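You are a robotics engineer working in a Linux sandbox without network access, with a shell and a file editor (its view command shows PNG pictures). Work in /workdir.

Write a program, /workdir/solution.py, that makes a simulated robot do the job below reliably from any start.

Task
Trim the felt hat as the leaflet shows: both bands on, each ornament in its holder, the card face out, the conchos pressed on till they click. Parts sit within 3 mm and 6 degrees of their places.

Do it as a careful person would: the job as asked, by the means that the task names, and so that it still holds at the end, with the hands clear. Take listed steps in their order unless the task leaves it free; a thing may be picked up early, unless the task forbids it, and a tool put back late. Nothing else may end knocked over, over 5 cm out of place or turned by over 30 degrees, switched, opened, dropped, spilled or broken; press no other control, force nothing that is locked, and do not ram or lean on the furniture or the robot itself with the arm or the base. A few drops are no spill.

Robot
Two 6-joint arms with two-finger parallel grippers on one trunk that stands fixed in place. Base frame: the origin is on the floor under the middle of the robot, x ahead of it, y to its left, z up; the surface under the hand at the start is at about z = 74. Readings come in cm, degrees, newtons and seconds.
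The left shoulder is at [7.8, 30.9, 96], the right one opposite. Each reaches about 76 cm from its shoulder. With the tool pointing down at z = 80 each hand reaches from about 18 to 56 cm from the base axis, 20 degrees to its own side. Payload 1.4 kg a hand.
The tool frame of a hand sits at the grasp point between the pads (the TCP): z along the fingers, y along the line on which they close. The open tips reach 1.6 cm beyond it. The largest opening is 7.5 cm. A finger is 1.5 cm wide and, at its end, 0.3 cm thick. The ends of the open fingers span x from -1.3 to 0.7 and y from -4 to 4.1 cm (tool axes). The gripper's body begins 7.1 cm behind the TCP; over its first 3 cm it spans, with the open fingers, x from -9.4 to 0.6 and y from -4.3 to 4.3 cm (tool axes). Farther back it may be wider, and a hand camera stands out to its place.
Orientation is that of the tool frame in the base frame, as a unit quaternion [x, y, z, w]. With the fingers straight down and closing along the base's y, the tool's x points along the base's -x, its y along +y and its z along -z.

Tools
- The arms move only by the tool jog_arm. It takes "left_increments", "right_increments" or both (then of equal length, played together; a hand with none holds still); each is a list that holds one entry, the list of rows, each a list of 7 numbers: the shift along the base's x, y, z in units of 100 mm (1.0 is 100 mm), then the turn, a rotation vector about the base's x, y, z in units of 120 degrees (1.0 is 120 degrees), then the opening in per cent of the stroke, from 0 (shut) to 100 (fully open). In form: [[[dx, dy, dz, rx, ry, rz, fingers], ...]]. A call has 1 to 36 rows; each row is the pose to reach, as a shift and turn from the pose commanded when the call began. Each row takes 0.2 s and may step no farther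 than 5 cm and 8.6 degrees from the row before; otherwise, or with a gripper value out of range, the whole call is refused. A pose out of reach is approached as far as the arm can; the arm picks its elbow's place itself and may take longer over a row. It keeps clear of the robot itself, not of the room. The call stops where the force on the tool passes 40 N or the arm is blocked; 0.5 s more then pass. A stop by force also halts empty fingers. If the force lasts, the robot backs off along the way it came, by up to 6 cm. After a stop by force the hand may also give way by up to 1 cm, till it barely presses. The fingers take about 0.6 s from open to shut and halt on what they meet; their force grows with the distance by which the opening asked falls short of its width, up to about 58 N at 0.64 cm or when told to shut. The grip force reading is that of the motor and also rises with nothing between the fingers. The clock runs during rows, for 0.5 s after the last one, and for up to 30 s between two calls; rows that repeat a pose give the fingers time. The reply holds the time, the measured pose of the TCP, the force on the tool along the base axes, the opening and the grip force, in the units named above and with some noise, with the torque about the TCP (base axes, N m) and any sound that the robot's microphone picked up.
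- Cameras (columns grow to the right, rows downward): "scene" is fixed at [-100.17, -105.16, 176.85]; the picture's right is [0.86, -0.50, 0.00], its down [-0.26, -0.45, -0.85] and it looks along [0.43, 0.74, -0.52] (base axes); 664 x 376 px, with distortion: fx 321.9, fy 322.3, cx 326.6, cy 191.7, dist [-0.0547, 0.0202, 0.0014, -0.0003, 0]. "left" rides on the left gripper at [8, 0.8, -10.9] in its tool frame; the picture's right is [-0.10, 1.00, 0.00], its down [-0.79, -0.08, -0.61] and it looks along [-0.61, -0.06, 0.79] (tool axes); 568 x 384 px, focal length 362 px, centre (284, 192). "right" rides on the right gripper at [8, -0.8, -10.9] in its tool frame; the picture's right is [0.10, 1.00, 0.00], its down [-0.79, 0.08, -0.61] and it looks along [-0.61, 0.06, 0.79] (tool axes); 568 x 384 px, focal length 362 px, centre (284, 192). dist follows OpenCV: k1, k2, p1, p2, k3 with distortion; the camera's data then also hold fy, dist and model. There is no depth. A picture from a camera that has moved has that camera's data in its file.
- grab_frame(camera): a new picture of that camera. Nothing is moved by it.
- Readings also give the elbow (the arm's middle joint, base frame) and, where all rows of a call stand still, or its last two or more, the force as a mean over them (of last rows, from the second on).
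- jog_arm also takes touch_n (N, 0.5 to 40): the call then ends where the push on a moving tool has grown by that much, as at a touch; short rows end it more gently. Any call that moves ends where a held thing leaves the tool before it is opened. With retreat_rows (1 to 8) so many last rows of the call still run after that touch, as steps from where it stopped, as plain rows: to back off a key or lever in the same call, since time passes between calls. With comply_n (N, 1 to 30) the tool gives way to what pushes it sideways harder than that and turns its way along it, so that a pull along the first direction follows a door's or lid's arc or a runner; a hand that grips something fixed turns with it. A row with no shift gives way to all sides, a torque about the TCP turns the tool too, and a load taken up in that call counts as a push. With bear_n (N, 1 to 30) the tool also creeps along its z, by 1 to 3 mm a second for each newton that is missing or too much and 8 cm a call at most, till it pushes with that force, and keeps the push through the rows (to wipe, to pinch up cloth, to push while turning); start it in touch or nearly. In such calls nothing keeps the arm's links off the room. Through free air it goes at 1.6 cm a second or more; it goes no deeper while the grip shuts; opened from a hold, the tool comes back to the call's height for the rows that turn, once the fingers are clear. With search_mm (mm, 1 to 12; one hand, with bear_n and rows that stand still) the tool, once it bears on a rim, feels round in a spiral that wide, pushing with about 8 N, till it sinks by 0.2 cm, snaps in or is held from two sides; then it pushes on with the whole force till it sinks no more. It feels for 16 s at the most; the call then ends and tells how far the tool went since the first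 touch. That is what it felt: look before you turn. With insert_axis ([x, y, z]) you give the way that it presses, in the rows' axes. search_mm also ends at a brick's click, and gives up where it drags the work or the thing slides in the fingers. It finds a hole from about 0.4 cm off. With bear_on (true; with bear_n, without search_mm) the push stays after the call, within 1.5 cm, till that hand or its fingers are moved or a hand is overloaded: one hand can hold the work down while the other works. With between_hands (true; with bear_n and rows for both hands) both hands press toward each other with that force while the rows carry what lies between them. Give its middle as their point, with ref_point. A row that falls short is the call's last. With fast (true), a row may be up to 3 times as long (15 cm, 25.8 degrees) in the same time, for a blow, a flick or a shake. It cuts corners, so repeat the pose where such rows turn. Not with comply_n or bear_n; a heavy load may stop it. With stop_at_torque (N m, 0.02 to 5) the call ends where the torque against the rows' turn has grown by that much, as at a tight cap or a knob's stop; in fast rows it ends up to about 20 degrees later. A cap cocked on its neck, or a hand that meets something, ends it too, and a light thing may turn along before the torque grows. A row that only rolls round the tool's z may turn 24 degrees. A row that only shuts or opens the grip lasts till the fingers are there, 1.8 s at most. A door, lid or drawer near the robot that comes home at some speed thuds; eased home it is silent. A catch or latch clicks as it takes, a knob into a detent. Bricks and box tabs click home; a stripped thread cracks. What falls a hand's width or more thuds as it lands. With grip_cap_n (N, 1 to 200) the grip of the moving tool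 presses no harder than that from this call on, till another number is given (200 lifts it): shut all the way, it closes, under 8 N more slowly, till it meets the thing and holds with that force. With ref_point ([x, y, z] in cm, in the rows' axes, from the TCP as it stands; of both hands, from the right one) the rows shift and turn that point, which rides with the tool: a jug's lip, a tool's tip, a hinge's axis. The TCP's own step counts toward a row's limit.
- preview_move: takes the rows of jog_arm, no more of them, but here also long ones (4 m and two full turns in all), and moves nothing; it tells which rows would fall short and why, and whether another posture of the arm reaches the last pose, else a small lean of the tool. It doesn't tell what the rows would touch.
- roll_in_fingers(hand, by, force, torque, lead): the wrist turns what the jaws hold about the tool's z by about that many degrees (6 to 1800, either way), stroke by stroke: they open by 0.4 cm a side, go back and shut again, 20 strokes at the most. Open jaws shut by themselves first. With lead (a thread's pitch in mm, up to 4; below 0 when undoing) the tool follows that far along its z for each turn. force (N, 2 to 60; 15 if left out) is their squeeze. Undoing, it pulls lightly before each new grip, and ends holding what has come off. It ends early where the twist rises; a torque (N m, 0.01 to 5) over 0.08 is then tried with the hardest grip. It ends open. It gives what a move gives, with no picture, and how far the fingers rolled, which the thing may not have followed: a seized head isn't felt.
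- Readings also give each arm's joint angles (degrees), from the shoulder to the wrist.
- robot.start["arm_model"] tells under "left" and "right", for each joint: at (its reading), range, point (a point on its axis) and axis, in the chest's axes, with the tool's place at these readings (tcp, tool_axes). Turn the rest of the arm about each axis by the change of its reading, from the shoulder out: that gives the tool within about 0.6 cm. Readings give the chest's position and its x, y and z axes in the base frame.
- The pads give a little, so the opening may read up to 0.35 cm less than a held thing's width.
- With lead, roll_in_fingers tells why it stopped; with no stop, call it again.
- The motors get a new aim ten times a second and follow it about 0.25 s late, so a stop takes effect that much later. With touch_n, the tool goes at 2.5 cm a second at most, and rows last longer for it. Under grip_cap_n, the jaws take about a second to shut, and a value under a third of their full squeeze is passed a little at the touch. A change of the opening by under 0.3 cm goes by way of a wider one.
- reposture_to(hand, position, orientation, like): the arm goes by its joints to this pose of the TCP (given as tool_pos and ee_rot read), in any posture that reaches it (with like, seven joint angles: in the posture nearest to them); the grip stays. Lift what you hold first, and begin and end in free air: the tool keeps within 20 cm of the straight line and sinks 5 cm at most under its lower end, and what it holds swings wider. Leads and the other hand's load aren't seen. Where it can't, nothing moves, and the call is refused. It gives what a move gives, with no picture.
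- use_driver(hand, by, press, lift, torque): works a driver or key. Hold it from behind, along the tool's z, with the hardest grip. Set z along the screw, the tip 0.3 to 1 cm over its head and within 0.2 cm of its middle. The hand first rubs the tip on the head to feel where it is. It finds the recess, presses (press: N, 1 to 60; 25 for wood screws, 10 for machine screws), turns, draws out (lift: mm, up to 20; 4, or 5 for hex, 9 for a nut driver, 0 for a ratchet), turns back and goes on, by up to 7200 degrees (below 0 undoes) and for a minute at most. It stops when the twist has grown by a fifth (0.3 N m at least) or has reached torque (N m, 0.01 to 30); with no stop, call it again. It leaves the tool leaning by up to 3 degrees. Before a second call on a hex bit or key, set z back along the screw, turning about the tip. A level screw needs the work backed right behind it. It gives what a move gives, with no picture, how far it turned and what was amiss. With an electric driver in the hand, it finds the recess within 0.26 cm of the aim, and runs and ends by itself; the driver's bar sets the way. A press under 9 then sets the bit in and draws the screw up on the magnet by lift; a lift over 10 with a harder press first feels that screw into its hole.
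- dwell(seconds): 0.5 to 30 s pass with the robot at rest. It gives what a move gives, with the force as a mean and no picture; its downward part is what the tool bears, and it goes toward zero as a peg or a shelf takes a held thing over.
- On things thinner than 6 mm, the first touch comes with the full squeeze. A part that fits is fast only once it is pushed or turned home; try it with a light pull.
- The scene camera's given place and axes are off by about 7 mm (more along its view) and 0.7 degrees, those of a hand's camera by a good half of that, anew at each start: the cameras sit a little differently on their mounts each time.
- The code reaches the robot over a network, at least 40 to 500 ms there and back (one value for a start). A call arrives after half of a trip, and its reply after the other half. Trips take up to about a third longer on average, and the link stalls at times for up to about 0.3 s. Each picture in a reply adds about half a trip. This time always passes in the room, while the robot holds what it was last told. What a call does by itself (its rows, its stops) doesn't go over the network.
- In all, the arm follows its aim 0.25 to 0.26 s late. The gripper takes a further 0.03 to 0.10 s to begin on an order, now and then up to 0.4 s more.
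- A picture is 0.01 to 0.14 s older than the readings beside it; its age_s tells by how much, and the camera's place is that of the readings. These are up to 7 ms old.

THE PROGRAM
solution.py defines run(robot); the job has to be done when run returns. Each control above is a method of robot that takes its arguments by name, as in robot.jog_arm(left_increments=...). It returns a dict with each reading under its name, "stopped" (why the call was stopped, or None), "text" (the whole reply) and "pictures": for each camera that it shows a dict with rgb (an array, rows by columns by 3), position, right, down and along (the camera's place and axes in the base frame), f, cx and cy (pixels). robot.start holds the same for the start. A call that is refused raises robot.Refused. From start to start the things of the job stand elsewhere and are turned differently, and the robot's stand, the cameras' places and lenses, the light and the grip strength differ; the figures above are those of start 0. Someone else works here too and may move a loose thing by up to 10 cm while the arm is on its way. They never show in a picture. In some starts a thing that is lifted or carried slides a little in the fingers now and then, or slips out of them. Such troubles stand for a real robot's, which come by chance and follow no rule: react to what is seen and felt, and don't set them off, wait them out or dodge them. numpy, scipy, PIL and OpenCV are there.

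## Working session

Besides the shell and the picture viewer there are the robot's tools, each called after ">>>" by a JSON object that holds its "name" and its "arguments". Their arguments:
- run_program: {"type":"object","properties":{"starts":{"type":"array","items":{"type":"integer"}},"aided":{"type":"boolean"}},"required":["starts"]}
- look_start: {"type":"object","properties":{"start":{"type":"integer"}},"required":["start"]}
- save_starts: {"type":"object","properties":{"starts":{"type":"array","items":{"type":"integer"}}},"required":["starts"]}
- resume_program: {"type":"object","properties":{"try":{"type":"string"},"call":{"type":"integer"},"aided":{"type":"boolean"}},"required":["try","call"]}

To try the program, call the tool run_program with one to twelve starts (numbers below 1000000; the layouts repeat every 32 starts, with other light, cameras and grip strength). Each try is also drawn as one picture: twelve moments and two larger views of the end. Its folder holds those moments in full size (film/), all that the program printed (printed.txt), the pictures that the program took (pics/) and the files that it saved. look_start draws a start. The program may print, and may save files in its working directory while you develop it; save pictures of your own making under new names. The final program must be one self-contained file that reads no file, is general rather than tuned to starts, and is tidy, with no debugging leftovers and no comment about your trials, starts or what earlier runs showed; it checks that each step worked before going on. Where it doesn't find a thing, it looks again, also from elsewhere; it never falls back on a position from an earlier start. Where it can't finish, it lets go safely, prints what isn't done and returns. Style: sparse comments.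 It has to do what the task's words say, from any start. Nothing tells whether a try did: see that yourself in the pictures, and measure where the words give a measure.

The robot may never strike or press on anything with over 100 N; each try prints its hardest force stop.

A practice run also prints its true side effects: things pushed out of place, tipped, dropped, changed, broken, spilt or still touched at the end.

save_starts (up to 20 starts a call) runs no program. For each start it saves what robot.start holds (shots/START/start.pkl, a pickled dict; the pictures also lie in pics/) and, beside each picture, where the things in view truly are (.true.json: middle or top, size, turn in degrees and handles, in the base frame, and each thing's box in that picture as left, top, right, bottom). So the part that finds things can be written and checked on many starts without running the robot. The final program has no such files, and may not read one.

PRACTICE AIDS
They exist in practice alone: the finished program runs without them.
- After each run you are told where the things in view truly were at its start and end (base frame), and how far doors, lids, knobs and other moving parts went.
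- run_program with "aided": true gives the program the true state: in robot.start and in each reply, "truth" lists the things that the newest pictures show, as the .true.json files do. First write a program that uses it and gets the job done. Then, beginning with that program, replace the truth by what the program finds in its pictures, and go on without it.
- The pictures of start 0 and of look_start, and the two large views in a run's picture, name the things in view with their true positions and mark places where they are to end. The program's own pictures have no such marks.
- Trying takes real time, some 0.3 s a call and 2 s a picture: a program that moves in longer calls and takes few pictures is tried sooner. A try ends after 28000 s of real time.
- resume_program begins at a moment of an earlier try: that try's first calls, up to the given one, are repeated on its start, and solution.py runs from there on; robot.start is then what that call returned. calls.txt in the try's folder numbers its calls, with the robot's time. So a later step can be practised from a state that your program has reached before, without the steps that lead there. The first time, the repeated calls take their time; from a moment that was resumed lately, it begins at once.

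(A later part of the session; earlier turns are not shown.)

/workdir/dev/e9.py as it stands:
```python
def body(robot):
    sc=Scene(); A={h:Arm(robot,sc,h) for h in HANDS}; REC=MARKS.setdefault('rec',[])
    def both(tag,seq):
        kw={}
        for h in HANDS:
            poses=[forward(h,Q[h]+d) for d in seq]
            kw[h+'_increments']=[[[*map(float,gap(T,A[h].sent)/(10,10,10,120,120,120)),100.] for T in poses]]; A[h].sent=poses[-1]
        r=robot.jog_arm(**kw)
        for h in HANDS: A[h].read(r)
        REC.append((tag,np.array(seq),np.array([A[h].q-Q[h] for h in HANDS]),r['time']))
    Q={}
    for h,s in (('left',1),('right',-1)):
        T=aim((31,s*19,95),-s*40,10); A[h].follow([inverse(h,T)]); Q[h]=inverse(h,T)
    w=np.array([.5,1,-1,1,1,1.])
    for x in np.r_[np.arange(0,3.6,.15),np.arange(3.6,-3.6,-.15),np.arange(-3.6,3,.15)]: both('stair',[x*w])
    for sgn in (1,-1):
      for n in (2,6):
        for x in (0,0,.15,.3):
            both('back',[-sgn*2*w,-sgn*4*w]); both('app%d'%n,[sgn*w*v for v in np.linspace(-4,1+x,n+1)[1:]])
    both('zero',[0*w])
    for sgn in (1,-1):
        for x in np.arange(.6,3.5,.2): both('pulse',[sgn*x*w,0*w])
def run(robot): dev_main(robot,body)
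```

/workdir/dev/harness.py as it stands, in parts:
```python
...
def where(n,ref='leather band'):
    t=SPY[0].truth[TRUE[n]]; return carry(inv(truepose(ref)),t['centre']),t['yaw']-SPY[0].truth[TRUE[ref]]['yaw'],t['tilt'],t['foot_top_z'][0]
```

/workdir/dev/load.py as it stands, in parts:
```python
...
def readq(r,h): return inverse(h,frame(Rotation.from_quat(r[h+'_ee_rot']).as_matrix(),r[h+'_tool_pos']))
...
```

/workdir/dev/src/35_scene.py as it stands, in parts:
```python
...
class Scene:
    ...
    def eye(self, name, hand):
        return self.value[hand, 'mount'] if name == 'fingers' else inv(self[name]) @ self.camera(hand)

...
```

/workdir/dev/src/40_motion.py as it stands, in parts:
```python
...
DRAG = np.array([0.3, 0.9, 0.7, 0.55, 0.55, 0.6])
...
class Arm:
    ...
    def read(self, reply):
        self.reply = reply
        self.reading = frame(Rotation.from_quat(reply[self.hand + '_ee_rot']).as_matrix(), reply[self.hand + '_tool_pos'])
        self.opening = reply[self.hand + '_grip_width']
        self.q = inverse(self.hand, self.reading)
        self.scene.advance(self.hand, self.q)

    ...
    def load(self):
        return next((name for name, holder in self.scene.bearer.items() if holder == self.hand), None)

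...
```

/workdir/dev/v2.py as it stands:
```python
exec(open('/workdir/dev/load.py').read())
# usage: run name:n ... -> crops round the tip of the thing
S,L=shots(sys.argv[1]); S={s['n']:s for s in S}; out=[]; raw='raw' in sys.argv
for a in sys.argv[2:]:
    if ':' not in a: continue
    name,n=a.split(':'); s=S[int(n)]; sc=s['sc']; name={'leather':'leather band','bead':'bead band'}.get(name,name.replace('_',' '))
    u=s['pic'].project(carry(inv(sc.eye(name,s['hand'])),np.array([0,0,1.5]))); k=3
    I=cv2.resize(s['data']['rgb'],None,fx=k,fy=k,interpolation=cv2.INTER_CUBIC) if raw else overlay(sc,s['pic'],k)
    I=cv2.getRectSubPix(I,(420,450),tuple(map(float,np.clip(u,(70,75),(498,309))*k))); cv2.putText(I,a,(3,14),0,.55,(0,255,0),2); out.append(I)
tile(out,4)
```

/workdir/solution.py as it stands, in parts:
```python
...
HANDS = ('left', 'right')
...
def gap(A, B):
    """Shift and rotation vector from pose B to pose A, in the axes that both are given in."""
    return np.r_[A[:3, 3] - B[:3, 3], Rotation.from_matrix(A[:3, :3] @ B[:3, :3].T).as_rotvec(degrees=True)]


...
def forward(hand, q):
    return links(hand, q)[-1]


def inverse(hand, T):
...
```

>>> {"name": "run_program", "arguments": {"starts": [7,3]}}

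```text
start 7: the program ran to its end; ended at 100 s after 119 calls; force stops 0; side effects: none; picture: runs/015_start7/film.png
truly, at the start (base frame, cm): western felt hat middle [38.0, -7.4, 79.6], turned -90.0 degrees; leather hat band middle [28.8, 22.6, 76.2], turned -90.0 degrees; turquoise bead hat band middle [28.7, -40.0, 76.0], turned -94.0 degrees; barred pheasant feather middle [44.1, 25.8, 82.6], turned -90.0 degrees; teal feather middle [44.4, 14.2, 82.0], turned -90.0 degrees; red feather middle [44.2, 31.6, 81.4], turned -90.0 degrees; dried button flower middle [44.2, 20.0, 80.3], turned -90.0 degrees; star hat pick middle [44.4, -49.6, 78.7], turned -94.0 degrees; heart hat pick middle [45.3, -38.1, 78.5], turned -94.0 degrees; daisy hat pick middle [44.8, -43.8, 78.6], turned -94.0 degrees; small playing card middle [45.4, -32.4, 77.8], turned -94.0 degrees; silver concho middle [35.9, 44.2, 74.5], turned 46.0 degrees; silver concho middle [25.9, 39.5, 74.5], turned 126.0 degrees; hat pick board middle [33.2, -40.3, 75.5], turned -94.0 degrees; feather board middle [32.5, 23.0, 75.9], turned -90.0 degrees
truly, at the end (base frame, cm): western felt hat middle [38.0, -7.4, 79.6], turned -90.0 degrees; leather hat band middle [28.8, 22.6, 76.2], turned -90.0 degrees; turquoise bead hat band middle [28.7, -40.0, 76.0], turned -94.0 degrees; barred pheasant feather middle [44.1, 25.8, 82.6], turned -90.0 degrees; teal feather middle [44.4, 14.2, 82.0], turned -90.0 degrees; dried button flower middle [44.2, 20.0, 80.3], turned -90.0 degrees; small playing card middle [45.4, -32.4, 77.8], turned -94.0 degrees; silver concho middle [35.9, 44.2, 74.5], turned 46.0 degrees; silver concho middle [25.9, 39.5, 74.5], turned 126.0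 degrees; feather board middle [32.5, 23.0, 75.9], turned -90.0 degrees; hat pick board middle [33.2, -40.3, 75.5], turned -94.0 degrees; hat trimming leaflet middle [66.6, -11.2, 87.3], turned -86.0 degrees
Traceback (most recent call last):
  File "solution.py", line 946, in dev_main
    try: body(SPY[0])
         ~~~~^^^^^^^^
  File "solution.py", line 983, in body
    both('back',[-sgn*2*w,-sgn*4*w]); both('app%d'%n,[sgn*w*v for v in np.linspace(-4,1+x,n+1)[1:]])
    ~~~~^^^^^^^^^^^^^^^^^^^^^^^^^^^^
  File "solution.py", line 972, in both
    r=robot.jog_arm(**kw)
  File "solution.py", line 922, in call
    r=getattr(s.r,name)(**kw); s.n+=1; s.note(r); s.t=r.get('time',s.t)
Refused: row 1 steps farther than a row can; nothing moved

start 3: the program ran to its end; ended at 114 s after 119 calls; force stops 0; side effects: none; picture: runs/015_start3/film.png
truly, at the start (base frame, cm): western felt hat middle [36.2, -14.2, 79.6], turned -90.0 degrees; leather hat band middle [27.2, 17.4, 76.2], turned -95.0 degrees; turquoise bead hat band middle [27.5, -47.3, 76.0], turned -81.0 degrees; barred pheasant feather middle [42.8, 19.3, 82.6], turned -95.0 degrees; teal feather middle [42.1, 7.7, 82.0], turned -95.0 degrees; red feather middle [43.3, 25.1, 81.4], turned -95.0 degrees; dried button flower middle [42.4, 13.5, 80.3], turned -95.0 degrees; heart hat pick middle [43.3, -41.7, 78.5], turned -81.0 degrees; daisy hat pick middle [44.2, -47.4, 78.6], turned -81.0 degrees; small playing card middle [42.1, -36.2, 77.8], turned -81.0 degrees; silver concho middle [53.3, 19.1, 74.5], turned 161.0 degrees; silver concho middle [49.7, 8.8, 74.5], turned 60.0 degrees; hat pick board middle [32.0, -46.6, 75.5], turned -81.0 degrees; hat trimming leaflet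 middle [64.5, -13.6, 87.3], turned -87.0 degrees; feather board middle [31.0, 17.5, 75.9], turned -95.0 degrees
truly, at the end (base frame, cm): western felt hat middle [36.2, -14.2, 79.6], turned -90.0 degrees; leather hat band middle [27.2, 17.4, 76.2], turned -95.0 degrees; turquoise bead hat band middle [27.5, -47.3, 76.0], turned -81.0 degrees; barred pheasant feather middle [42.8, 19.3, 82.6], turned -95.0 degrees; teal feather middle [42.1, 7.7, 82.0], turned -95.0 degrees; red feather middle [43.3, 25.1, 81.4], turned -95.0 degrees; dried button flower middle [42.4, 13.5, 80.3], turned -95.0 degrees; small playing card middle [42.1, -36.2, 77.8], turned -81.0 degrees; silver concho middle [53.3, 19.1, 74.5], turned 161.0 degrees; silver concho middle [27.8, 17.4, 75.3], turned -95.0 degrees; silver concho middle [49.7, 8.8, 74.5], turned 60.0 degrees; feather board middle [31.0, 17.5, 75.9], turned -95.0 degrees; hat pick board middle [32.0, -46.6, 75.5], turned -81.0 degrees; hat trimming leaflet middle [64.5, -13.6, 87.3], turned -87.0 degrees
Traceback (most recent call last):
  File "solution.py", line 946, in dev_main
    try: body(SPY[0])
         ~~~~^^^^^^^^
  File "solution.py", line 983, in body
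    both('back',[-sgn*2*w,-sgn*4*w]); both('app%d'%n,[sgn*w*v for v in np.linspace(-4,1+x,n+1)[1:]])
    ~~~~^^^^^^^^^^^^^^^^^^^^^^^^^^^^
  File "solution.py", line 972, in both
    r=robot.jog_arm(**kw)
  File "solution.py", line 922, in call
    r=getattr(s.r,name)(**kw); s.n+=1; s.note(r); s.t=r.get('time',s.t)
Refused: row 1 steps farther than a row can; nothing moved
```

```bash
cd /workdir && python -c "import matplotlib; print(matplotlib.__version__)"; cat > dev/j3.py <<'EOF'
import pickle,sys,numpy as np,cv2
def plot(series,W=320,H=240,lim=None,title=''):
    I=np.full((H,W,3),255,np.uint8); allp=np.vstack([np.c_[x,y] for x,y,_ in series]); lo,hi=(allp.min(0),allp.max(0)) if lim is None else map(np.array,lim)
    f=lambda x,y:(np.c_[(np.array(x)-lo[0])/(hi[0]-lo[0])*(W-10)+5,(hi[1]-np.array(y))/(hi[1]-lo[1])*(H-10)+5]).astype(np.int32)
    for g in range(int(np.ceil(lo[0])),int(hi[0])+1,max(1,int((hi[0]-lo[0])/10))): cv2.polylines(I,[f([g,g],[lo[1],hi[1]])],False,(220,220,220) if g else (120,120,120))
    for g in range(int(np.ceil(lo[1])),int(hi[1])+1): cv2.polylines(I,[f([lo[0],hi[0]],[g,g])],False,(220,220,220) if g else (120,120,120))
    for x,y,c in series:
        P=f(x,y); cv2.polylines(I,[P],False,c)
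        for p in P: cv2.circle(I,tuple(map(int,p)),1,c,-1)
    cv2.putText(I,title,(5,14),0,.5,(0,0,0)); return I
if __name__=='__main__':
    rows=[]
    for run in sys.argv[1:]:
        R=pickle.load(open(f'runs/{run}/log.pkl','rb'))['marks']['rec']; S=[r for r in R if r[0]=='stair']
        c=np.array([r[1][-1] for r in S]); q=np.array([r[2] for r in S]); ims=[]
        for j in range(6): ims.append(plot([(c[:,j],q[:,0,j],(255,0,0)),(c[:,j],q[:,1,j],(0,0,255))],260,260,((-3.8,-3.8),(3.8,3.8)),f'{run} q{j+1}'))
        rows.append(np.hstack(ims))
    cv2.imwrite('tmp/a.png',np.vstack(rows))
EOF
python dev/j3.py 015_start7 015_start3
```

```text
Traceback (most recent call last):
  File "<string>", line 1, in <module>
    import matplotlib; print(matplotlib.__version__)
    ^^^^^^^^^^^^^^^^^
ModuleNotFoundError: No module named 'matplotlib'
```

View /workdir/tmp/a.png

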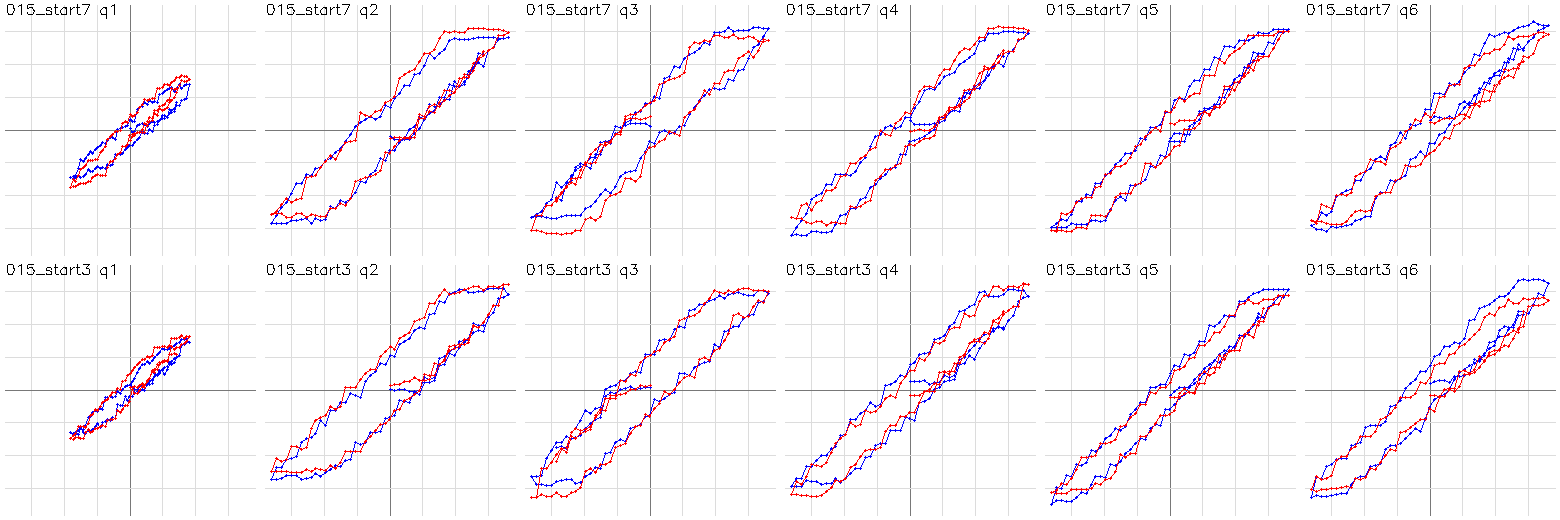

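```bash
cd /workdir && cat > dev/j4.py <<'EOF'
exec(open('/workdir/dev/load.py').read())
np.set_printoptions(precision=3)
L=pickle.load(open('runs/015_start7/log.pkl','rb'))['log']
for e in L[22:42]:
    r=e['r']; print(r['left_tool_pos'],r['left_ee_rot'],np.delete(r['left_joint angles'],2),np.round(readq(r,'left'),2))
print(L[30]['r']['text'][:1500])
EOF
python dev/j4.py
```

```text
[31.3, 19.88, 94.89] [0.311, 0.948, -0.006, 0.061] [ 23.8   3.3 107.4  62.2  90.  -12.5] [-23.81   3.3  107.5   62.17   0.   -12.52]
[31.32, 19.94, 94.9] [0.309, 0.949, -0.006, 0.06] [ 23.7   3.3 107.4  62.3  90.  -12.5] [-23.65   3.4  107.37  62.31  -0.01 -12.42]
[31.35, 20.02, 94.91] [0.307, 0.95, -0.003, 0.058] [ 23.6   3.6 107.2  62.5  90.3 -12.2] [-23.64   3.64 107.12  62.58   0.32 -12.2 ]
[31.38, 20.03, 94.93] [0.306, 0.95, -0.003, 0.058] [ 23.6   3.7 107.   62.6  90.3 -12.1] [-23.59   3.69 107.02  62.63   0.32 -12.14]
[31.42, 20.24, 94.95] [0.302, 0.952, -0.002, 0.057] [ 23.1   3.7 107.   62.8  90.3 -12.1] [-23.18   3.72 106.95  62.8    0.41 -12.04]
[31.41, 20.25, 94.96] [0.302, 0.952, -0.002, 0.057] [ 23.1   3.7 107.   62.8  90.3 -12.1] [-23.17   3.69 106.96  62.82   0.41 -12.05]
[31.4, 20.23, 94.96] [0.302, 0.952, -0.002, 0.057] [ 23.2   3.7 106.9  62.8  90.3 -12.1] [-23.22   3.69 106.97  62.82   0.41 -12.01]
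[31.39, 20.19, 94.97] [0.302, 0.952, -0.002, 0.057] [ 23.3   3.7 106.9  62.8  90.3 -12. ] [-23.3    3.7  106.93  62.84   0.42 -11.93]
[31.41, 20.21, 94.97] [0.302, 0.952, -0.003, 0.057] [ 23.2   3.7 106.9  62.8  90.3 -12.1] [-23.18   3.71 106.91  62.84   0.29 -12.04]
[31.39, 20.16, 94.98] [0.303, 0.951, -0.003, 0.057] [ 23.3   3.7 106.9  62.8  90.3 -12.1] [-23.3    3.71 106.9   62.86   0.3  -12.06]
[31.37, 20.13, 94.95] [0.304, 0.951, -0.003, 0.057] [ 23.4   3.7 106.9  62.8  90.3 -12.1] [-23.38   3.7  106.98  62.79   0.3  -12.09]
[31.38, 20.16, 94.95] [0.304, 0.951, -0.004, 0.057] [ 23.3   3.7 106.9  62.8  90.2 -12.1] [-23.26   3.68 106.99  62.78   0.17 -12.21]
[31.36, 20.12, 94.95] [0.305, 0.951, -0.005, 0.057] [ 23.4   3.7 107.   62.8  90.2 -12.1] [-23.29   3.66 107.01  62.77   0.06 -12.28]
[31.44, 20.07, 94.96] [0.305, 0.95, -0.005, 0.059] [ 23.4   3.7 107.   62.6  90.2 -12.3] [-23.33   3.64 106.99  62.58   0.08 -12.27]
[31.44, 20.05, 94.95] [0.306, 0.95, -0.005, 0.059] [ 23.4   3.7 107.   62.6  90.2 -12.3] [-23.38   3.66 106.99  62.56   0.08 -12.33]
[31.45, 19.95, 94.84] [0.307, 0.95, -0.007, 0.06] [ 23.4   3.6 107.3  62.1  89.9 -12.3] [-23.44   3.67 107.22  62.19  -0.14 -12.37]
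[31.47, 19.92, 94.83] [0.307, 0.95, -0.007, 0.061] [ 23.4   3.6 107.3  62.   89.9 -12.3] [-23.48   3.63 107.28  62.05  -0.12 -12.33]
[31.42, 19.85, 94.89] [0.311, 0.948, -0.007, 0.063] [ 23.7   3.4 107.3  62.   89.9 -12.6] [-23.72   3.34 107.44  61.95  -0.1  -12.6 ]
[31.36, 19.8, 94.85] [0.314, 0.947, -0.01, 0.063] [ 23.7   3.2 107.6  61.8  89.5 -12.9] [-23.7    3.23 107.63  61.83  -0.47 -12.96]
[31.38, 19.78, 94.85] [0.314, 0.947, -0.01, 0.065] [ 23.7   3.2 107.7  61.7  89.5 -13. ] [-23.73   3.08 107.79  61.6   -0.44 -12.93]
time: 30.0
left_tool_pos: [31.41, 20.21, 94.97]
left_ee_rot: [0.302, 0.952, -0.003, 0.057]
left_wrist_force: [-2.5, 0.4, -0.9]
left_wrist_torque: [-0.02, -0.01, -0.01]
left_grip_width: 7.52
left_gripper_force: 0.1
left_joint angles: [23.2, 3.7, 0.0, 106.9, 62.8, 90.3, -12.1]
left_elbow: [9.66, 28.54, 122.31]
right_tool_pos: [30.57, -17.66, 95.0]
right_ee_rot: [-0.378, 0.923, 0.052, 0.054]
right_wrist_force: [-1.9, -0.7, -0.5]
right_wrist_torque: [-0.02, 0.01, 0.01]
right_grip_width: 7.49
right_gripper_force: 0.0
right_joint angles: [26.1, 3.9, 0.0, 106.5, 63.0, 84.4, -18.0]
right_elbow: [9.37, -28.28, 122.31]
left joints allow a turn about the tool's z of: [110.0, -140.0]
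right joints allow a turn about the tool's z of: [140.0, -100.0]
chest position: [-0.01, 0.01, 96.01]
chest axes: [[1.0, 0.0, 0.0], [0.0, 1.0, 0.0], [0.0, 0.0, 1.0]]
```

```bash
cd /workdir && python - <<'EOF'
s=open('dev/e9.py').read()
i=s.index("    for x in np.r_[np.arange(0,3.6"); j=s.index("def run(robot)")
s=s[:i]+'''    D=np.array([.25,.85,.75,.55,.4,.5])*np.sign(w)
    both('go',[1*w,2*w,3*w])
    for k in range(10): both('edge',[3*w])
    for k in range(10): both('centre',[3*w-D])
    for k in range(5):
        r=robot.dwell(seconds=1)
        for h in HANDS: A[h].read(r)
        REC.append(('dwell',np.array([3*w-D]),np.array([A[h].q-Q[h] for h in HANDS]),r['time']))
    both('back',[1*w,-1*w])
    for n in (1,5):
        for x in range(6):
            both('back',[-1*w,-2*w]); both('app%d'%n,[w*v for v in np.linspace(-2,1,n+1)[1:]])
    both('zero',[1*w-D])
    for x in np.arange(.0,1.5,.1): both('pulse',[1*w+x*w,1*w-D])
'''+s[j:]
open('dev/e9.py','w').write(s)
EOF
cat dev/src/[0-9]*.py dev/harness.py dev/e9.py > solution.py
```

```text
(no output)
```

>>> {"name": "run_program", "arguments": {"starts": [7], "aided": true}}

```text
start 7: the program ran to its end; ended at 74 s after 69 calls; force stops 0; side effects: none; picture: runs/016_start7/film.png
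truly, at the start (base frame, cm): western felt hat middle [38.0, -7.4, 79.6], turned -90.0 degrees; leather hat band middle [28.8, 22.6, 76.2], turned -90.0 degrees; turquoise bead hat band middle [28.7, -40.0, 76.0], turned -94.0 degrees; barred pheasant feather middle [44.1, 25.8, 82.6], turned -90.0 degrees; teal feather middle [44.4, 14.2, 82.0], turned -90.0 degrees; red feather middle [44.2, 31.6, 81.4], turned -90.0 degrees; dried button flower middle [44.2, 20.0, 80.3], turned -90.0 degrees; star hat pick middle [44.4, -49.6, 78.7], turned -94.0 degrees; heart hat pick middle [45.3, -38.1, 78.5], turned -94.0 degrees; daisy hat pick middle [44.8, -43.8, 78.6], turned -94.0 degrees; small playing card middle [45.4, -32.4, 77.8], turned -94.0 degrees; silver concho middle [35.9, 44.2, 74.5], turned 46.0 degrees; silver concho middle [25.9, 39.5, 74.5], turned 126.0 degrees; hat pick board middle [33.2, -40.3, 75.5], turned -94.0 degrees; feather board middle [32.5, 23.0, 75.9], turned -90.0 degrees
truly, at the end (base frame, cm): western felt hat middle [38.0, -7.4, 79.6], turned -90.0 degrees; leather hat band middle [28.8, 22.6, 76.2], turned -90.0 degrees; turquoise bead hat band middle [28.7, -40.0, 76.0], turned -94.0 degrees; barred pheasant feather middle [44.1, 25.8, 82.6], turned -90.0 degrees; teal feather middle [44.4, 14.2, 82.0], turned -90.0 degrees; dried button flower middle [44.2, 20.0, 80.3], turned -90.0 degrees; small playing card middle [45.4, -32.4, 77.8], turned -94.0 degrees; silver concho middle [35.9, 44.2, 74.5], turned 46.0 degrees; silver concho middle [25.9, 39.5, 74.5], turned 126.0 degrees; feather board middle [32.5, 23.0, 75.9], turned -90.0 degrees; hat pick board middle [33.2, -40.3, 75.5], turned -94.0 degrees; hat trimming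 leaflet middle [66.6, -11.2, 87.3], turned -86.0 degrees
```

```bash
cd /workdir && python - <<'EOF'
import pickle,numpy as np
np.set_printoptions(precision=2,suppress=True,linewidth=200,floatmode='fixed',sign=' ')
for t,c,q,s in pickle.load(open('runs/016_start7/log.pkl','rb'))['marks']['rec']:
    if t!='back': print(t.ljust(6),c[0 if t=='pulse' else -1][1].round(1),q[0],q[1])
EOF
```

```text
go     3.0 [ 0.97  2.00 -1.87  2.10  2.20  2.40] [ 0.86  2.19 -1.94  2.03  2.49  2.48]
edge   3.0 [ 0.96  1.95 -1.84  2.24  2.32  2.66] [ 0.89  2.38 -2.14  2.51  2.66  2.82]
edge   3.0 [ 0.96  1.97 -1.86  2.24  2.32  2.65] [ 0.90  2.27 -2.05  2.41  2.65  2.82]
edge   3.0 [ 0.97  1.99 -1.90  2.27  2.32  2.65] [ 0.97  2.30 -2.09  2.42  2.53  2.75]
edge   3.0 [ 0.98  2.01 -1.92  2.27  2.31  2.64] [ 0.99  2.31 -2.12  2.44  2.52  2.73]
edge   3.0 [ 0.98  2.01 -1.94  2.29  2.31  2.64] [ 0.99  2.31 -2.12  2.44  2.52  2.73]
edge   3.0 [ 0.99  2.03 -1.96  2.29  2.31  2.63] [ 1.01  2.34 -2.15  2.45  2.53  2.82]
edge   3.0 [ 1.00  2.05 -1.98  2.29  2.31  2.62] [ 1.01  2.34 -2.17  2.47  2.53  2.82]
edge   3.0 [ 1.05  2.08 -2.11  2.39  2.31  2.56] [ 1.02  2.36 -2.20  2.47  2.52  2.81]
edge   3.0 [ 1.05  2.08 -2.11  2.39  2.31  2.56] [ 1.04  2.37 -2.23  2.49  2.52  2.79]
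edge   3.0 [ 1.06  2.10 -2.15  2.41  2.30  2.56] [ 1.04  2.37 -2.23  2.49  2.52  2.79]
centre 2.2 [ 0.96  2.00 -2.05  2.29  2.32  2.51] [ 0.91  2.38 -2.27  2.51  2.65  2.81]
centre 2.2 [ 0.96  2.00 -2.07  2.31  2.32  2.51] [ 0.91  2.38 -2.27  2.51  2.65  2.81]
centre 2.2 [ 0.96  2.00 -2.07  2.31  2.32  2.51] [ 0.94  2.40 -2.33  2.56  2.64  2.77]
centre 2.2 [ 0.95  2.02 -2.10  2.31  2.32  2.52] [ 0.94  2.40 -2.33  2.56  2.64  2.77]
centre 2.2 [ 0.95  2.02 -2.12  2.34  2.32  2.52] [ 0.95  2.29 -2.22  2.44  2.64  2.76]
centre 2.2 [ 0.95  2.02 -2.12  2.34  2.32  2.52] [ 0.94  2.31 -2.24  2.44  2.64  2.77]
centre 2.2 [ 0.96  2.04 -2.14  2.34  2.32  2.51] [ 0.96  2.32 -2.25  2.44  2.63  2.75]
centre 2.2 [ 0.96  2.04 -2.14  2.34  2.32  2.51] [ 0.96  2.32 -2.25  2.44  2.63  2.75]
centre 2.2 [ 0.97  2.05 -2.17  2.37  2.33  2.64] [ 0.96  2.32 -2.27  2.46  2.63  2.75]
centre 2.2 [ 0.98  2.07 -2.19  2.37  2.33  2.63] [ 1.02  2.32 -2.27  2.47  2.51  2.69]
dwell  2.2 [ 0.98  2.07 -2.19  2.37  2.33  2.63] [ 1.04  2.33 -2.28  2.46  2.51  2.68]
dwell  2.2 [ 0.99  2.08 -2.23  2.39  2.32  2.63] [ 1.03  2.35 -2.30  2.47  2.51  2.69]
dwell  2.2 [ 0.99  2.08 -2.23  2.39  2.32  2.63] [ 1.03  2.35 -2.32  2.49  2.51  2.69]
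dwell  2.2 [ 0.95  1.96 -2.08  2.25  2.34  2.63] [ 1.06  2.36 -2.34  2.49  2.51  2.76]
dwell  2.2 [ 0.95  1.96 -2.08  2.25  2.34  2.63] [ 1.06  2.36 -2.34  2.49  2.51  2.76]
app1   1.0 [-0.22  0.25  0.03 -0.06  0.11  0.17] [ 0.06  0.20  0.07 -0.07  0.14 -0.14]
app1   1.0 [-0.08 -0.13  0.45 -0.33  0.13  0.29] [ 0.20  0.24  0.14 -0.17  0.03  0.05]
app1   1.0 [-0.15 -0.07  0.25 -0.08  0.11  0.11] [ 0.08  0.19  0.24 -0.35  0.13 -0.16]
app1   1.0 [ 0.22  0.20  0.24 -0.21  0.06  0.10] [ 0.01  0.26  0.37 -0.43  0.28  0.12]
app1   1.0 [ 0.02  0.08  0.36 -0.20  0.18 -0.08] [ 0.02  0.36  0.12 -0.38  0.02 -0.09]
app1   1.0 [ 0.07  0.26 -0.08  0.04  0.08  0.13] [-0.08  0.44 -0.18 -0.06  0.28  0.09]
app5   1.0 [ 0.13  0.27  0.17 -0.08  0.43  0.41] [-0.12  0.25 -0.05  0.22  0.56  0.48]
app5   1.0 [ 0.00 -0.01  0.34  0.02  0.34  0.54] [-0.15  0.04  0.12  0.05  0.44  0.51]
app5   1.0 [-0.13  0.27 -0.01  0.21  0.46  0.56] [ 0.18  0.55 -0.22  0.32  0.31  0.21]
app5   1.0 [ 0.10  0.14  0.21  0.12  0.31  0.34] [-0.12  0.56 -0.23  0.44  0.48  0.50]
app5   1.0 [-0.13 -0.02  0.54 -0.17  0.35  0.57] [ 0.01  0.22  0.18 -0.09  0.43  0.46]
app5   1.0 [ 0.05  0.21  0.14  0.01  0.45  0.49] [-0.13  0.27  0.07  0.08  0.56  0.38]
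zero   0.2 [ 0.08  0.22  0.11  0.26  0.42  0.46] [-0.00  0.50 -0.14  0.41  0.46  0.38]
pulse  1.0 [ 0.08  0.22  0.11  0.26  0.42  0.46] [ 0.15  0.39 -0.03  0.29  0.43  0.34]
pulse  1.1 [ 0.06  0.22  0.11  0.26  0.42  0.47] [ 0.18  0.36 -0.02  0.31  0.43  0.31]
pulse  1.2 [ 0.10  0.24  0.06  0.28  0.43  0.58] [ 0.21  0.45 -0.13  0.45  0.44  0.38]
pulse  1.3 [ 0.02  0.22  0.09  0.28  0.43  0.52] [ 0.21  0.33  0.01  0.31  0.56  0.52]
pulse  1.4 [-0.01  0.44 -0.33  0.61  0.56  0.79] [ 0.22  0.40 -0.16  0.52  0.57  0.62]
pulse  1.5 [-0.01  0.66 -0.54  0.71  0.66  0.77] [ 0.25  0.39 -0.15  0.52  0.57  0.59]
pulse  1.6 [ 0.02  0.62 -0.52  0.73  0.66  0.75] [ 0.14  0.70 -0.58  0.74  0.70  0.59]
pulse  1.7 [ 0.03  0.63 -0.53  0.74  0.78  0.87] [ 0.23  0.64 -0.54  0.87  0.84  0.85]
pulse  1.8 [ 0.06  0.75 -0.63  0.83  0.77  0.84] [ 0.30  0.63 -0.52  0.87  0.83  0.78]
pulse  1.9 [ 0.17  0.71 -0.58  0.83  0.76  0.85] [ 0.29  0.60 -0.49  0.86  0.94  0.79]
pulse  2.0 [ 0.25  0.72 -0.61  0.98  0.86  0.90] [ 0.30  0.57 -0.49  0.88  0.94  0.78]
pulse  2.1 [ 0.20  0.71 -0.62  1.00  1.00  1.16] [ 0.21  0.58 -0.50  0.89  0.96  0.87]
pulse  2.2 [ 0.24  0.71 -0.58  0.96  0.99  1.12] [ 0.25  0.71 -0.58  0.96  0.97  0.93]
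pulse  2.3 [ 0.15  0.80 -0.67  0.97  1.11  1.09] [ 0.21  0.71 -0.58  0.97  0.97  0.98]
pulse  2.4 [ 0.09  0.93 -0.75  0.93  1.24  1.14] [ 0.23  0.92 -0.69  1.08  1.11  1.06]
```

```bash
cd /workdir && python - <<'EOF'
s=open('dev/e9.py').read()
i=s.index("    D=np.array([.25"); j=s.index("def run(robot)")
s=s[:i]+'''    D=np.array([.27,.85,.75,.55,.42,.5]); rng=np.random.default_rng(0)
    def both2(tag,cmd,n):
        kw={}; q0={h:A[h].q for h in HANDS}; c0={h:inverse(h,A[h].sent) for h in HANDS}
        for h in HANDS:
            poses=[forward(h,c0[h]+(cmd[h]-c0[h])*min(1,k/n[0])) for k in range(1,n[0]+n[1]+1)]
            kw[h+'_increments']=[[[*map(float,gap(T,A[h].sent)/(10,10,10,120,120,120)),100.] for T in poses]]; A[h].sent=poses[-1]
        r=robot.jog_arm(**kw)
        for h in HANDS: A[h].read(r); REC.append((tag,h,n,c0[h],cmd[h],q0[h],A[h].q,np.delete(r[h+'_joint angles'],2),r[h+'_wrist_force']))
    for k in range(260):
        cmd={}
        for h in HANDS:
            d=rng.normal(0,.3,6)*(rng.random(6)<(.7 if k%40<30 else .25))
            d=np.where(np.abs(A[h].q-Q[h])>3,np.abs(d)*np.sign(Q[h]-A[h].q),d)
            cmd[h]=A[h].q+d+np.sign(d)*D
        both2('rand',cmd,[(1,0),(1,2),(4,0),(4,2)][k//2%4])
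'''+s[j:]
open('dev/e9.py','w').write(s)
EOF
cat dev/src/[0-9]*.py dev/harness.py dev/e9.py > solution.py
```

```text
(no output)
```

>>> {"name": "run_program", "arguments": {"starts": [7], "aided": true}}

```text
start 7: the program ran to its end; ended at 341 s after 262 calls; force stops 0; side effects: none; picture: runs/017_start7/film.png
truly, at the start (base frame, cm): western felt hat middle [38.0, -7.4, 79.6], turned -90.0 degrees; leather hat band middle [28.8, 22.6, 76.2], turned -90.0 degrees; turquoise bead hat band middle [28.7, -40.0, 76.0], turned -94.0 degrees; barred pheasant feather middle [44.1, 25.8, 82.6], turned -90.0 degrees; teal feather middle [44.4, 14.2, 82.0], turned -90.0 degrees; red feather middle [44.2, 31.6, 81.4], turned -90.0 degrees; dried button flower middle [44.2, 20.0, 80.3], turned -90.0 degrees; star hat pick middle [44.4, -49.6, 78.7], turned -94.0 degrees; heart hat pick middle [45.3, -38.1, 78.5], turned -94.0 degrees; daisy hat pick middle [44.8, -43.8, 78.6], turned -94.0 degrees; small playing card middle [45.4, -32.4, 77.8], turned -94.0 degrees; silver concho middle [35.9, 44.2, 74.5], turned 46.0 degrees; silver concho middle [25.9, 39.5, 74.5], turned 126.0 degrees; hat pick board middle [33.2, -40.3, 75.5], turned -94.0 degrees; feather board middle [32.5, 23.0, 75.9], turned -90.0 degrees
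truly, at the end (base frame, cm): western felt hat middle [38.0, -7.4, 79.6], turned -90.0 degrees; leather hat band middle [28.8, 22.6, 76.2], turned -90.0 degrees; turquoise bead hat band middle [28.7, -40.0, 76.0], turned -94.0 degrees; barred pheasant feather middle [44.1, 25.8, 82.6], turned -90.0 degrees; teal feather middle [44.4, 14.2, 82.0], turned -90.0 degrees; dried button flower middle [44.2, 20.0, 80.3], turned -90.0 degrees; small playing card middle [45.4, -32.4, 77.8], turned -94.0 degrees; silver concho middle [35.9, 44.2, 74.5], turned 46.0 degrees; silver concho middle [25.9, 39.5, 74.5], turned 126.0 degrees; feather board middle [32.5, 23.0, 75.9], turned -90.0 degrees; hat pick board middle [33.2, -40.3, 75.5], turned -94.0 degrees; hat trimming leaflet middle [66.6, -11.2, 87.3], turned -86.0 degrees
```

```bash
cd /workdir && cat > dev/j5.py <<'EOF'
import pickle,numpy as np,cv2,sys
sys.path.insert(0,'dev'); from j3 import plot
np.set_printoptions(precision=2,suppress=True,linewidth=200)
R=pickle.load(open('runs/017_start7/log.pkl','rb'))['marks']['rec']
rows=[]
for n in [(1,0),(4,2)]:
    ims=[]
    for j in range(6):
        I=plot([([0],[0],(0,0,0))],260,260,((-2,-1.2),(2,1.2)),f'{n} q{j+1}')
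        for r in R:
            if r[2]==n:
                x,y=(r[4]-r[5])[j],(r[6]-r[5])[j]; prev=(r[3]-r[5])[j]
                cv2.circle(I,(int((x+2)/4*250+5),int((1.2-y)/2.4*250+5)),2,(255,0,0) if r[1]=='left' else (0,0,255),-1)
        ims.append(I)
    rows.append(np.hstack(ims))
cv2.imwrite('tmp/a.png',np.vstack(rows))
D=np.array([.27,.85,.75,.55,.42,.5])
for n in [(1,0),(1,2),(4,0),(4,2)]:
    X=np.array([r[4]-r[5] for r in R if r[2]==n]); Y=np.array([r[6]-r[5] for r in R if r[2]==n])
    m=np.abs(X)>D+.15; e=(Y-X)*np.sign(X)
    print(n,'lag',np.array([-e[m[:,j],j].mean() for j in range(6)]),'sd',np.array([e[m[:,j],j].std() for j in range(6)]),'idle sd',np.array([Y[np.abs(X[:,j])<1e-3,j].std() for j in range(6)]))
EOF
python dev/j5.py
```

```text
(1, 0) lag [0.33 0.91 0.77 0.62 0.55 0.61] sd [0.12 0.23 0.21 0.12 0.1  0.17] idle sd [0.09 0.07 0.07 0.07 0.09 0.09]
(1, 2) lag [0.34 0.87 0.7  0.61 0.52 0.55] sd [0.15 0.21 0.2  0.15 0.12 0.2 ] idle sd [0.11 0.06 0.06 0.07 0.08 0.08]
(4, 0) lag [0.35 0.88 0.88 0.62 0.54 0.62] sd [0.14 0.21 0.19 0.16 0.13 0.14] idle sd [0.08 0.07 0.06 0.07 0.08 0.07]
(4, 2) lag [0.34 0.89 0.78 0.6  0.52 0.54] sd [0.13 0.17 0.17 0.15 0.15 0.13] idle sd [0.08 0.07 0.07 0.07 0.06 0.06]
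```

View /workdir/tmp/a.png

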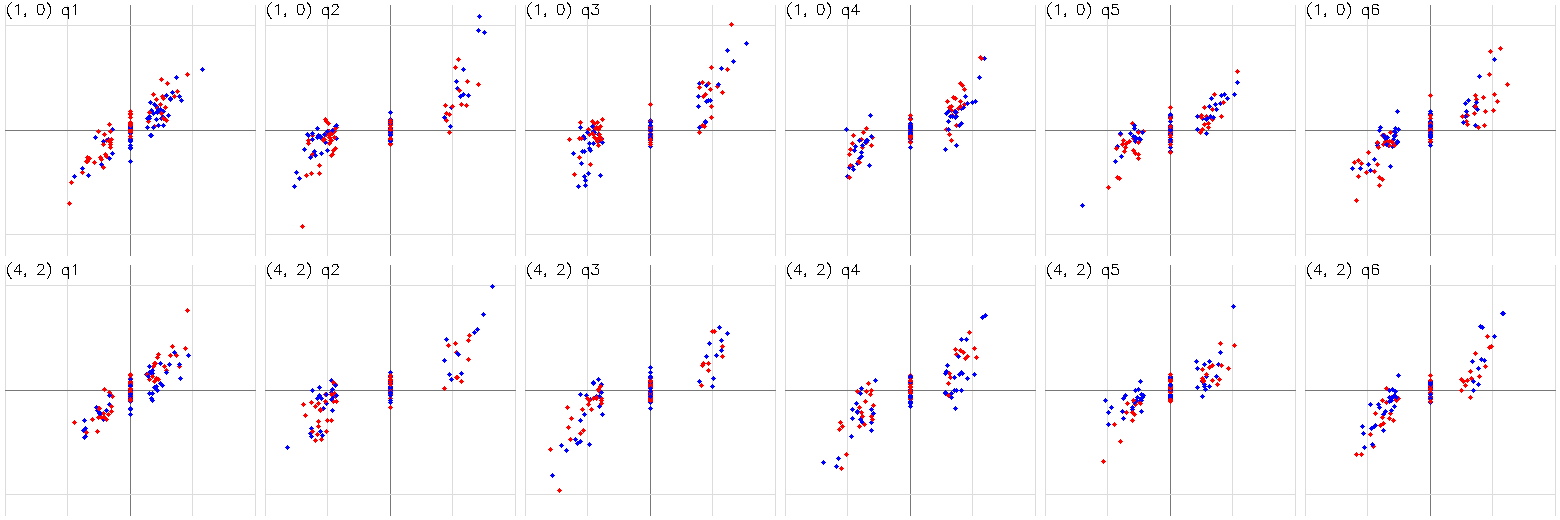

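```bash
cd /workdir && cat > dev/j6.py <<'EOF'
exec(open('/workdir/dev/load.py').read())
L=pickle.load(open('runs/017_start7/log.pkl','rb')); R=L['marks']['rec']; log=L['log'][-260:]
D=np.array([.33,.88,.78,.6,.53,.57])
for hi,h in enumerate(HANDS):
    r=R[hi::2]; c=np.array([x[4] for x in r]); q0=np.array([x[5] for x in r]); q=np.array([x[6] for x in r]); tau=[]
    for x,e in zip(q,log):
        T=forward(h,x); J=np.array([gap(forward(h,x+.01*k),T)/.01 for k in np.eye(6)]).T; J[:3]*=np.degrees(1)/100
        tau.append(J.T@np.r_[e['r'][h+'_wrist_force'],e['r'][h+'_wrist_torque']])
    tau=np.array(tau); res=[];E=[]
    for j in range(6):
        X=np.c_[(c-q)[:,j],np.ones(len(q))]; b=np.linalg.lstsq(X,tau[:,j],rcond=None)[0]; e=(tau[:,j]-X@b)/b[0]
        m=np.abs(c-q0)[:,j]>D[j]+.15; s=np.sign(c-q0)[:,j]; mv=((q-c)[:,j]+s*D[j])
        print(h,j,b,'res deg %.2f'%e.std(),'ac %.2f %.2f'%(np.corrcoef(e[1:],e[:-1])[0,1],np.corrcoef(e[5:],e[:-5])[0,1]),'corr with move resid %.2f'%np.corrcoef(e[m],mv[m])[0,1],'bias %.2f sd %.2f'%(mv[m].mean(),mv[m].std()),'ac %.2f'%np.corrcoef(mv[m][1:],mv[m][:-1])[0,1],'tau sd when moving %.2f'%((tau[:,j]-b[1])/b[0]*s)[m].std(), 'mean %.2f'%((tau[:,j]-b[1])/b[0]*s)[m].mean()); E.append(e)
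    print(np.corrcoef(E))
EOF
python dev/j6.py
```

```text
left 0 [-0.5   0.07] res deg 0.34 ac 0.10 -0.02 corr with move resid 0.11 bias -0.07 sd 0.13 ac 0.13 tau sd when moving 0.32 mean 0.45
left 1 [-0.19  0.08] res deg 2.08 ac 0.00 -0.02 corr with move resid -0.10 bias 0.13 sd 0.17 ac 0.05 tau sd when moving 2.21 mean 0.90
left 2 [-1.18 -0.13] res deg 0.42 ac 0.09 -0.06 corr with move resid 0.42 bias 0.09 sd 0.16 ac -0.13 tau sd when moving 0.39 mean 0.84
left 3 [-0.19 -0.01] res deg 2.78 ac 0.09 -0.09 corr with move resid -0.01 bias -0.04 sd 0.15 ac -0.09 tau sd when moving 2.91 mean 0.32
left 4 [-0.06 -0.01] res deg 2.05 ac 0.11 -0.11 corr with move resid 0.25 bias 0.06 sd 0.13 ac 0.21 tau sd when moving 2.08 mean 0.88
left 5 [-0.09 -0.01] res deg 0.53 ac 0.04 -0.03 corr with move resid 0.39 bias 0.09 sd 0.17 ac 0.11 tau sd when moving 0.55 mean 0.72
[[ 1.    0.1   0.06  0.09  0.76 -0.52]
 [ 0.1   1.    0.35  0.68 -0.04  0.33]
 [ 0.06  0.35  1.    0.75  0.05  0.38]
 [ 0.09  0.68  0.75  1.    0.03  0.47]
 [ 0.76 -0.04  0.05  0.03  1.   -0.64]
 [-0.52  0.33  0.38  0.47 -0.64  1.  ]]
right 0 [-0.54 -0.02] res deg 0.31 ac 0.18 0.00 corr with move resid 0.50 bias 0.04 sd 0.13 ac -0.07 tau sd when moving 0.24 mean 0.39
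right 1 [-0.07  0.11] res deg 5.00 ac 0.08 0.02 corr with move resid -0.03 bias 0.08 sd 0.20 ac 0.24 tau sd when moving 5.05 mean 0.65
right 2 [-1.16 -0.16] res deg 0.46 ac 0.12 0.03 corr with move resid 0.43 bias 0.11 sd 0.19 ac 0.33 tau sd when moving 0.41 mean 0.81
right 3 [-0.08 -0.06] res deg 6.75 ac 0.09 0.02 corr with move resid -0.09 bias 0.03 sd 0.15 ac 0.04 tau sd when moving 6.91 mean 0.69
right 4 [-0.12 -0.  ] res deg 1.15 ac 0.23 -0.05 corr with move resid 0.02 bias -0.04 sd 0.11 ac 0.00 tau sd when moving 1.31 mean 0.49
right 5 [-0.09  0.01] res deg 0.62 ac 0.16 0.08 corr with move resid 0.32 bias -0.00 sd 0.17 ac 0.02 tau sd when moving 0.54 mean 0.63
[[ 1.   -0.    0.04  0.    0.73 -0.53]
 [-0.    1.    0.3   0.63  0.02 -0.34]
 [ 0.04  0.3   1.    0.76  0.04 -0.44]
 [ 0.    0.63  0.76  1.    0.02 -0.53]
 [ 0.73  0.02  0.04  0.02  1.   -0.66]
 [-0.53 -0.34 -0.44 -0.53 -0.66  1.  ]]
```

```bash
cd /workdir
grep -n -E "^\[[0-9]+ [0-9]+s\] (2.8|lift)" runs/014_start7/printed.txt | cut -c1-70; python dev/v2.py 014_start7 raw card:52 star:105 heart:158 daisy:211 flower:264 red:317 teal:370 pheasant:423 2>&1 | tail -1
```

```text
5:[37 182s] lift card 16/19 [ 0.16 -0.11 -0.35 -0.42 -1.28  1.73] ([44
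7:[52 202s] 2.8 leather 14/25 card 16/19 [-0.15  0.12  0.14  0.03  0.1
19:[88 247s] lift star 0/10 [-0.24  0.    0.06  0.    1.59  0.  ] ([44
21:[105 268s] 2.8 leather 31/52 star 0/12 [ 0.31 -0.27  0.08 -0.83 -0.
33:[142 308s] lift heart 21/35 [ 0.03  0.03 -0.03 -0.64 -0.56 -0.21] (
35:[158 324s] 2.8 leather 25/40 heart 23/36 [ 0.06 -0.17 -0.07  0.07 -
50:[195 367s] lift daisy 7/14 [-0.15  0.42  0.78  2.58 -0.08  0.01] ([
52:[211 384s] 2.8 leather 15/28 daisy 0/12 [ 0.17 -0.07 -0.08 -0.2  -0
64:[247 433s] lift flower 13/27 [ 0.02  0.1   0.19  0.29 -0.15 -0.12] 
66:[260 453s] 2.8 leather 89/140 flower 0/27 [ 0.16 -0.09 -0.08 -0.16 
78:[295 500s] lift red 0/44 [-0.    0.   -0.12  0.    0.1   0.  ] ([44
80:[311 519s] 2.8 leather 34/51 red 23/44 [ 0.04 -0.15 -0.09 -0.41 -0.
92:[346 559s] lift teal 41/71 [ 0.14 -0.07 -0.09 -0.39 -0.64  0.25] ([
94:[359 574s] 2.8 leather 79/133 teal 47/71 [-0.05 -0.08  0.02 -0.26 -
106:[391 615s] lift pheasan 24/43 [ 0.02  0.88 -0.13  3.07 -0.47  1.65
108:[407 631s] 2.8 leather 20/34 pheasan 0/45 [ 0.14 -0.27 -0.05 -0.22
KeyError: 317
```

```bash
cd /workdir && python dev/v2.py 014_start7 raw card:52 star:105 heart:158 daisy:211 flower:260 red:311 teal:359 pheasant:407 2>&1 | tail -1
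```

```text
(no output)
```

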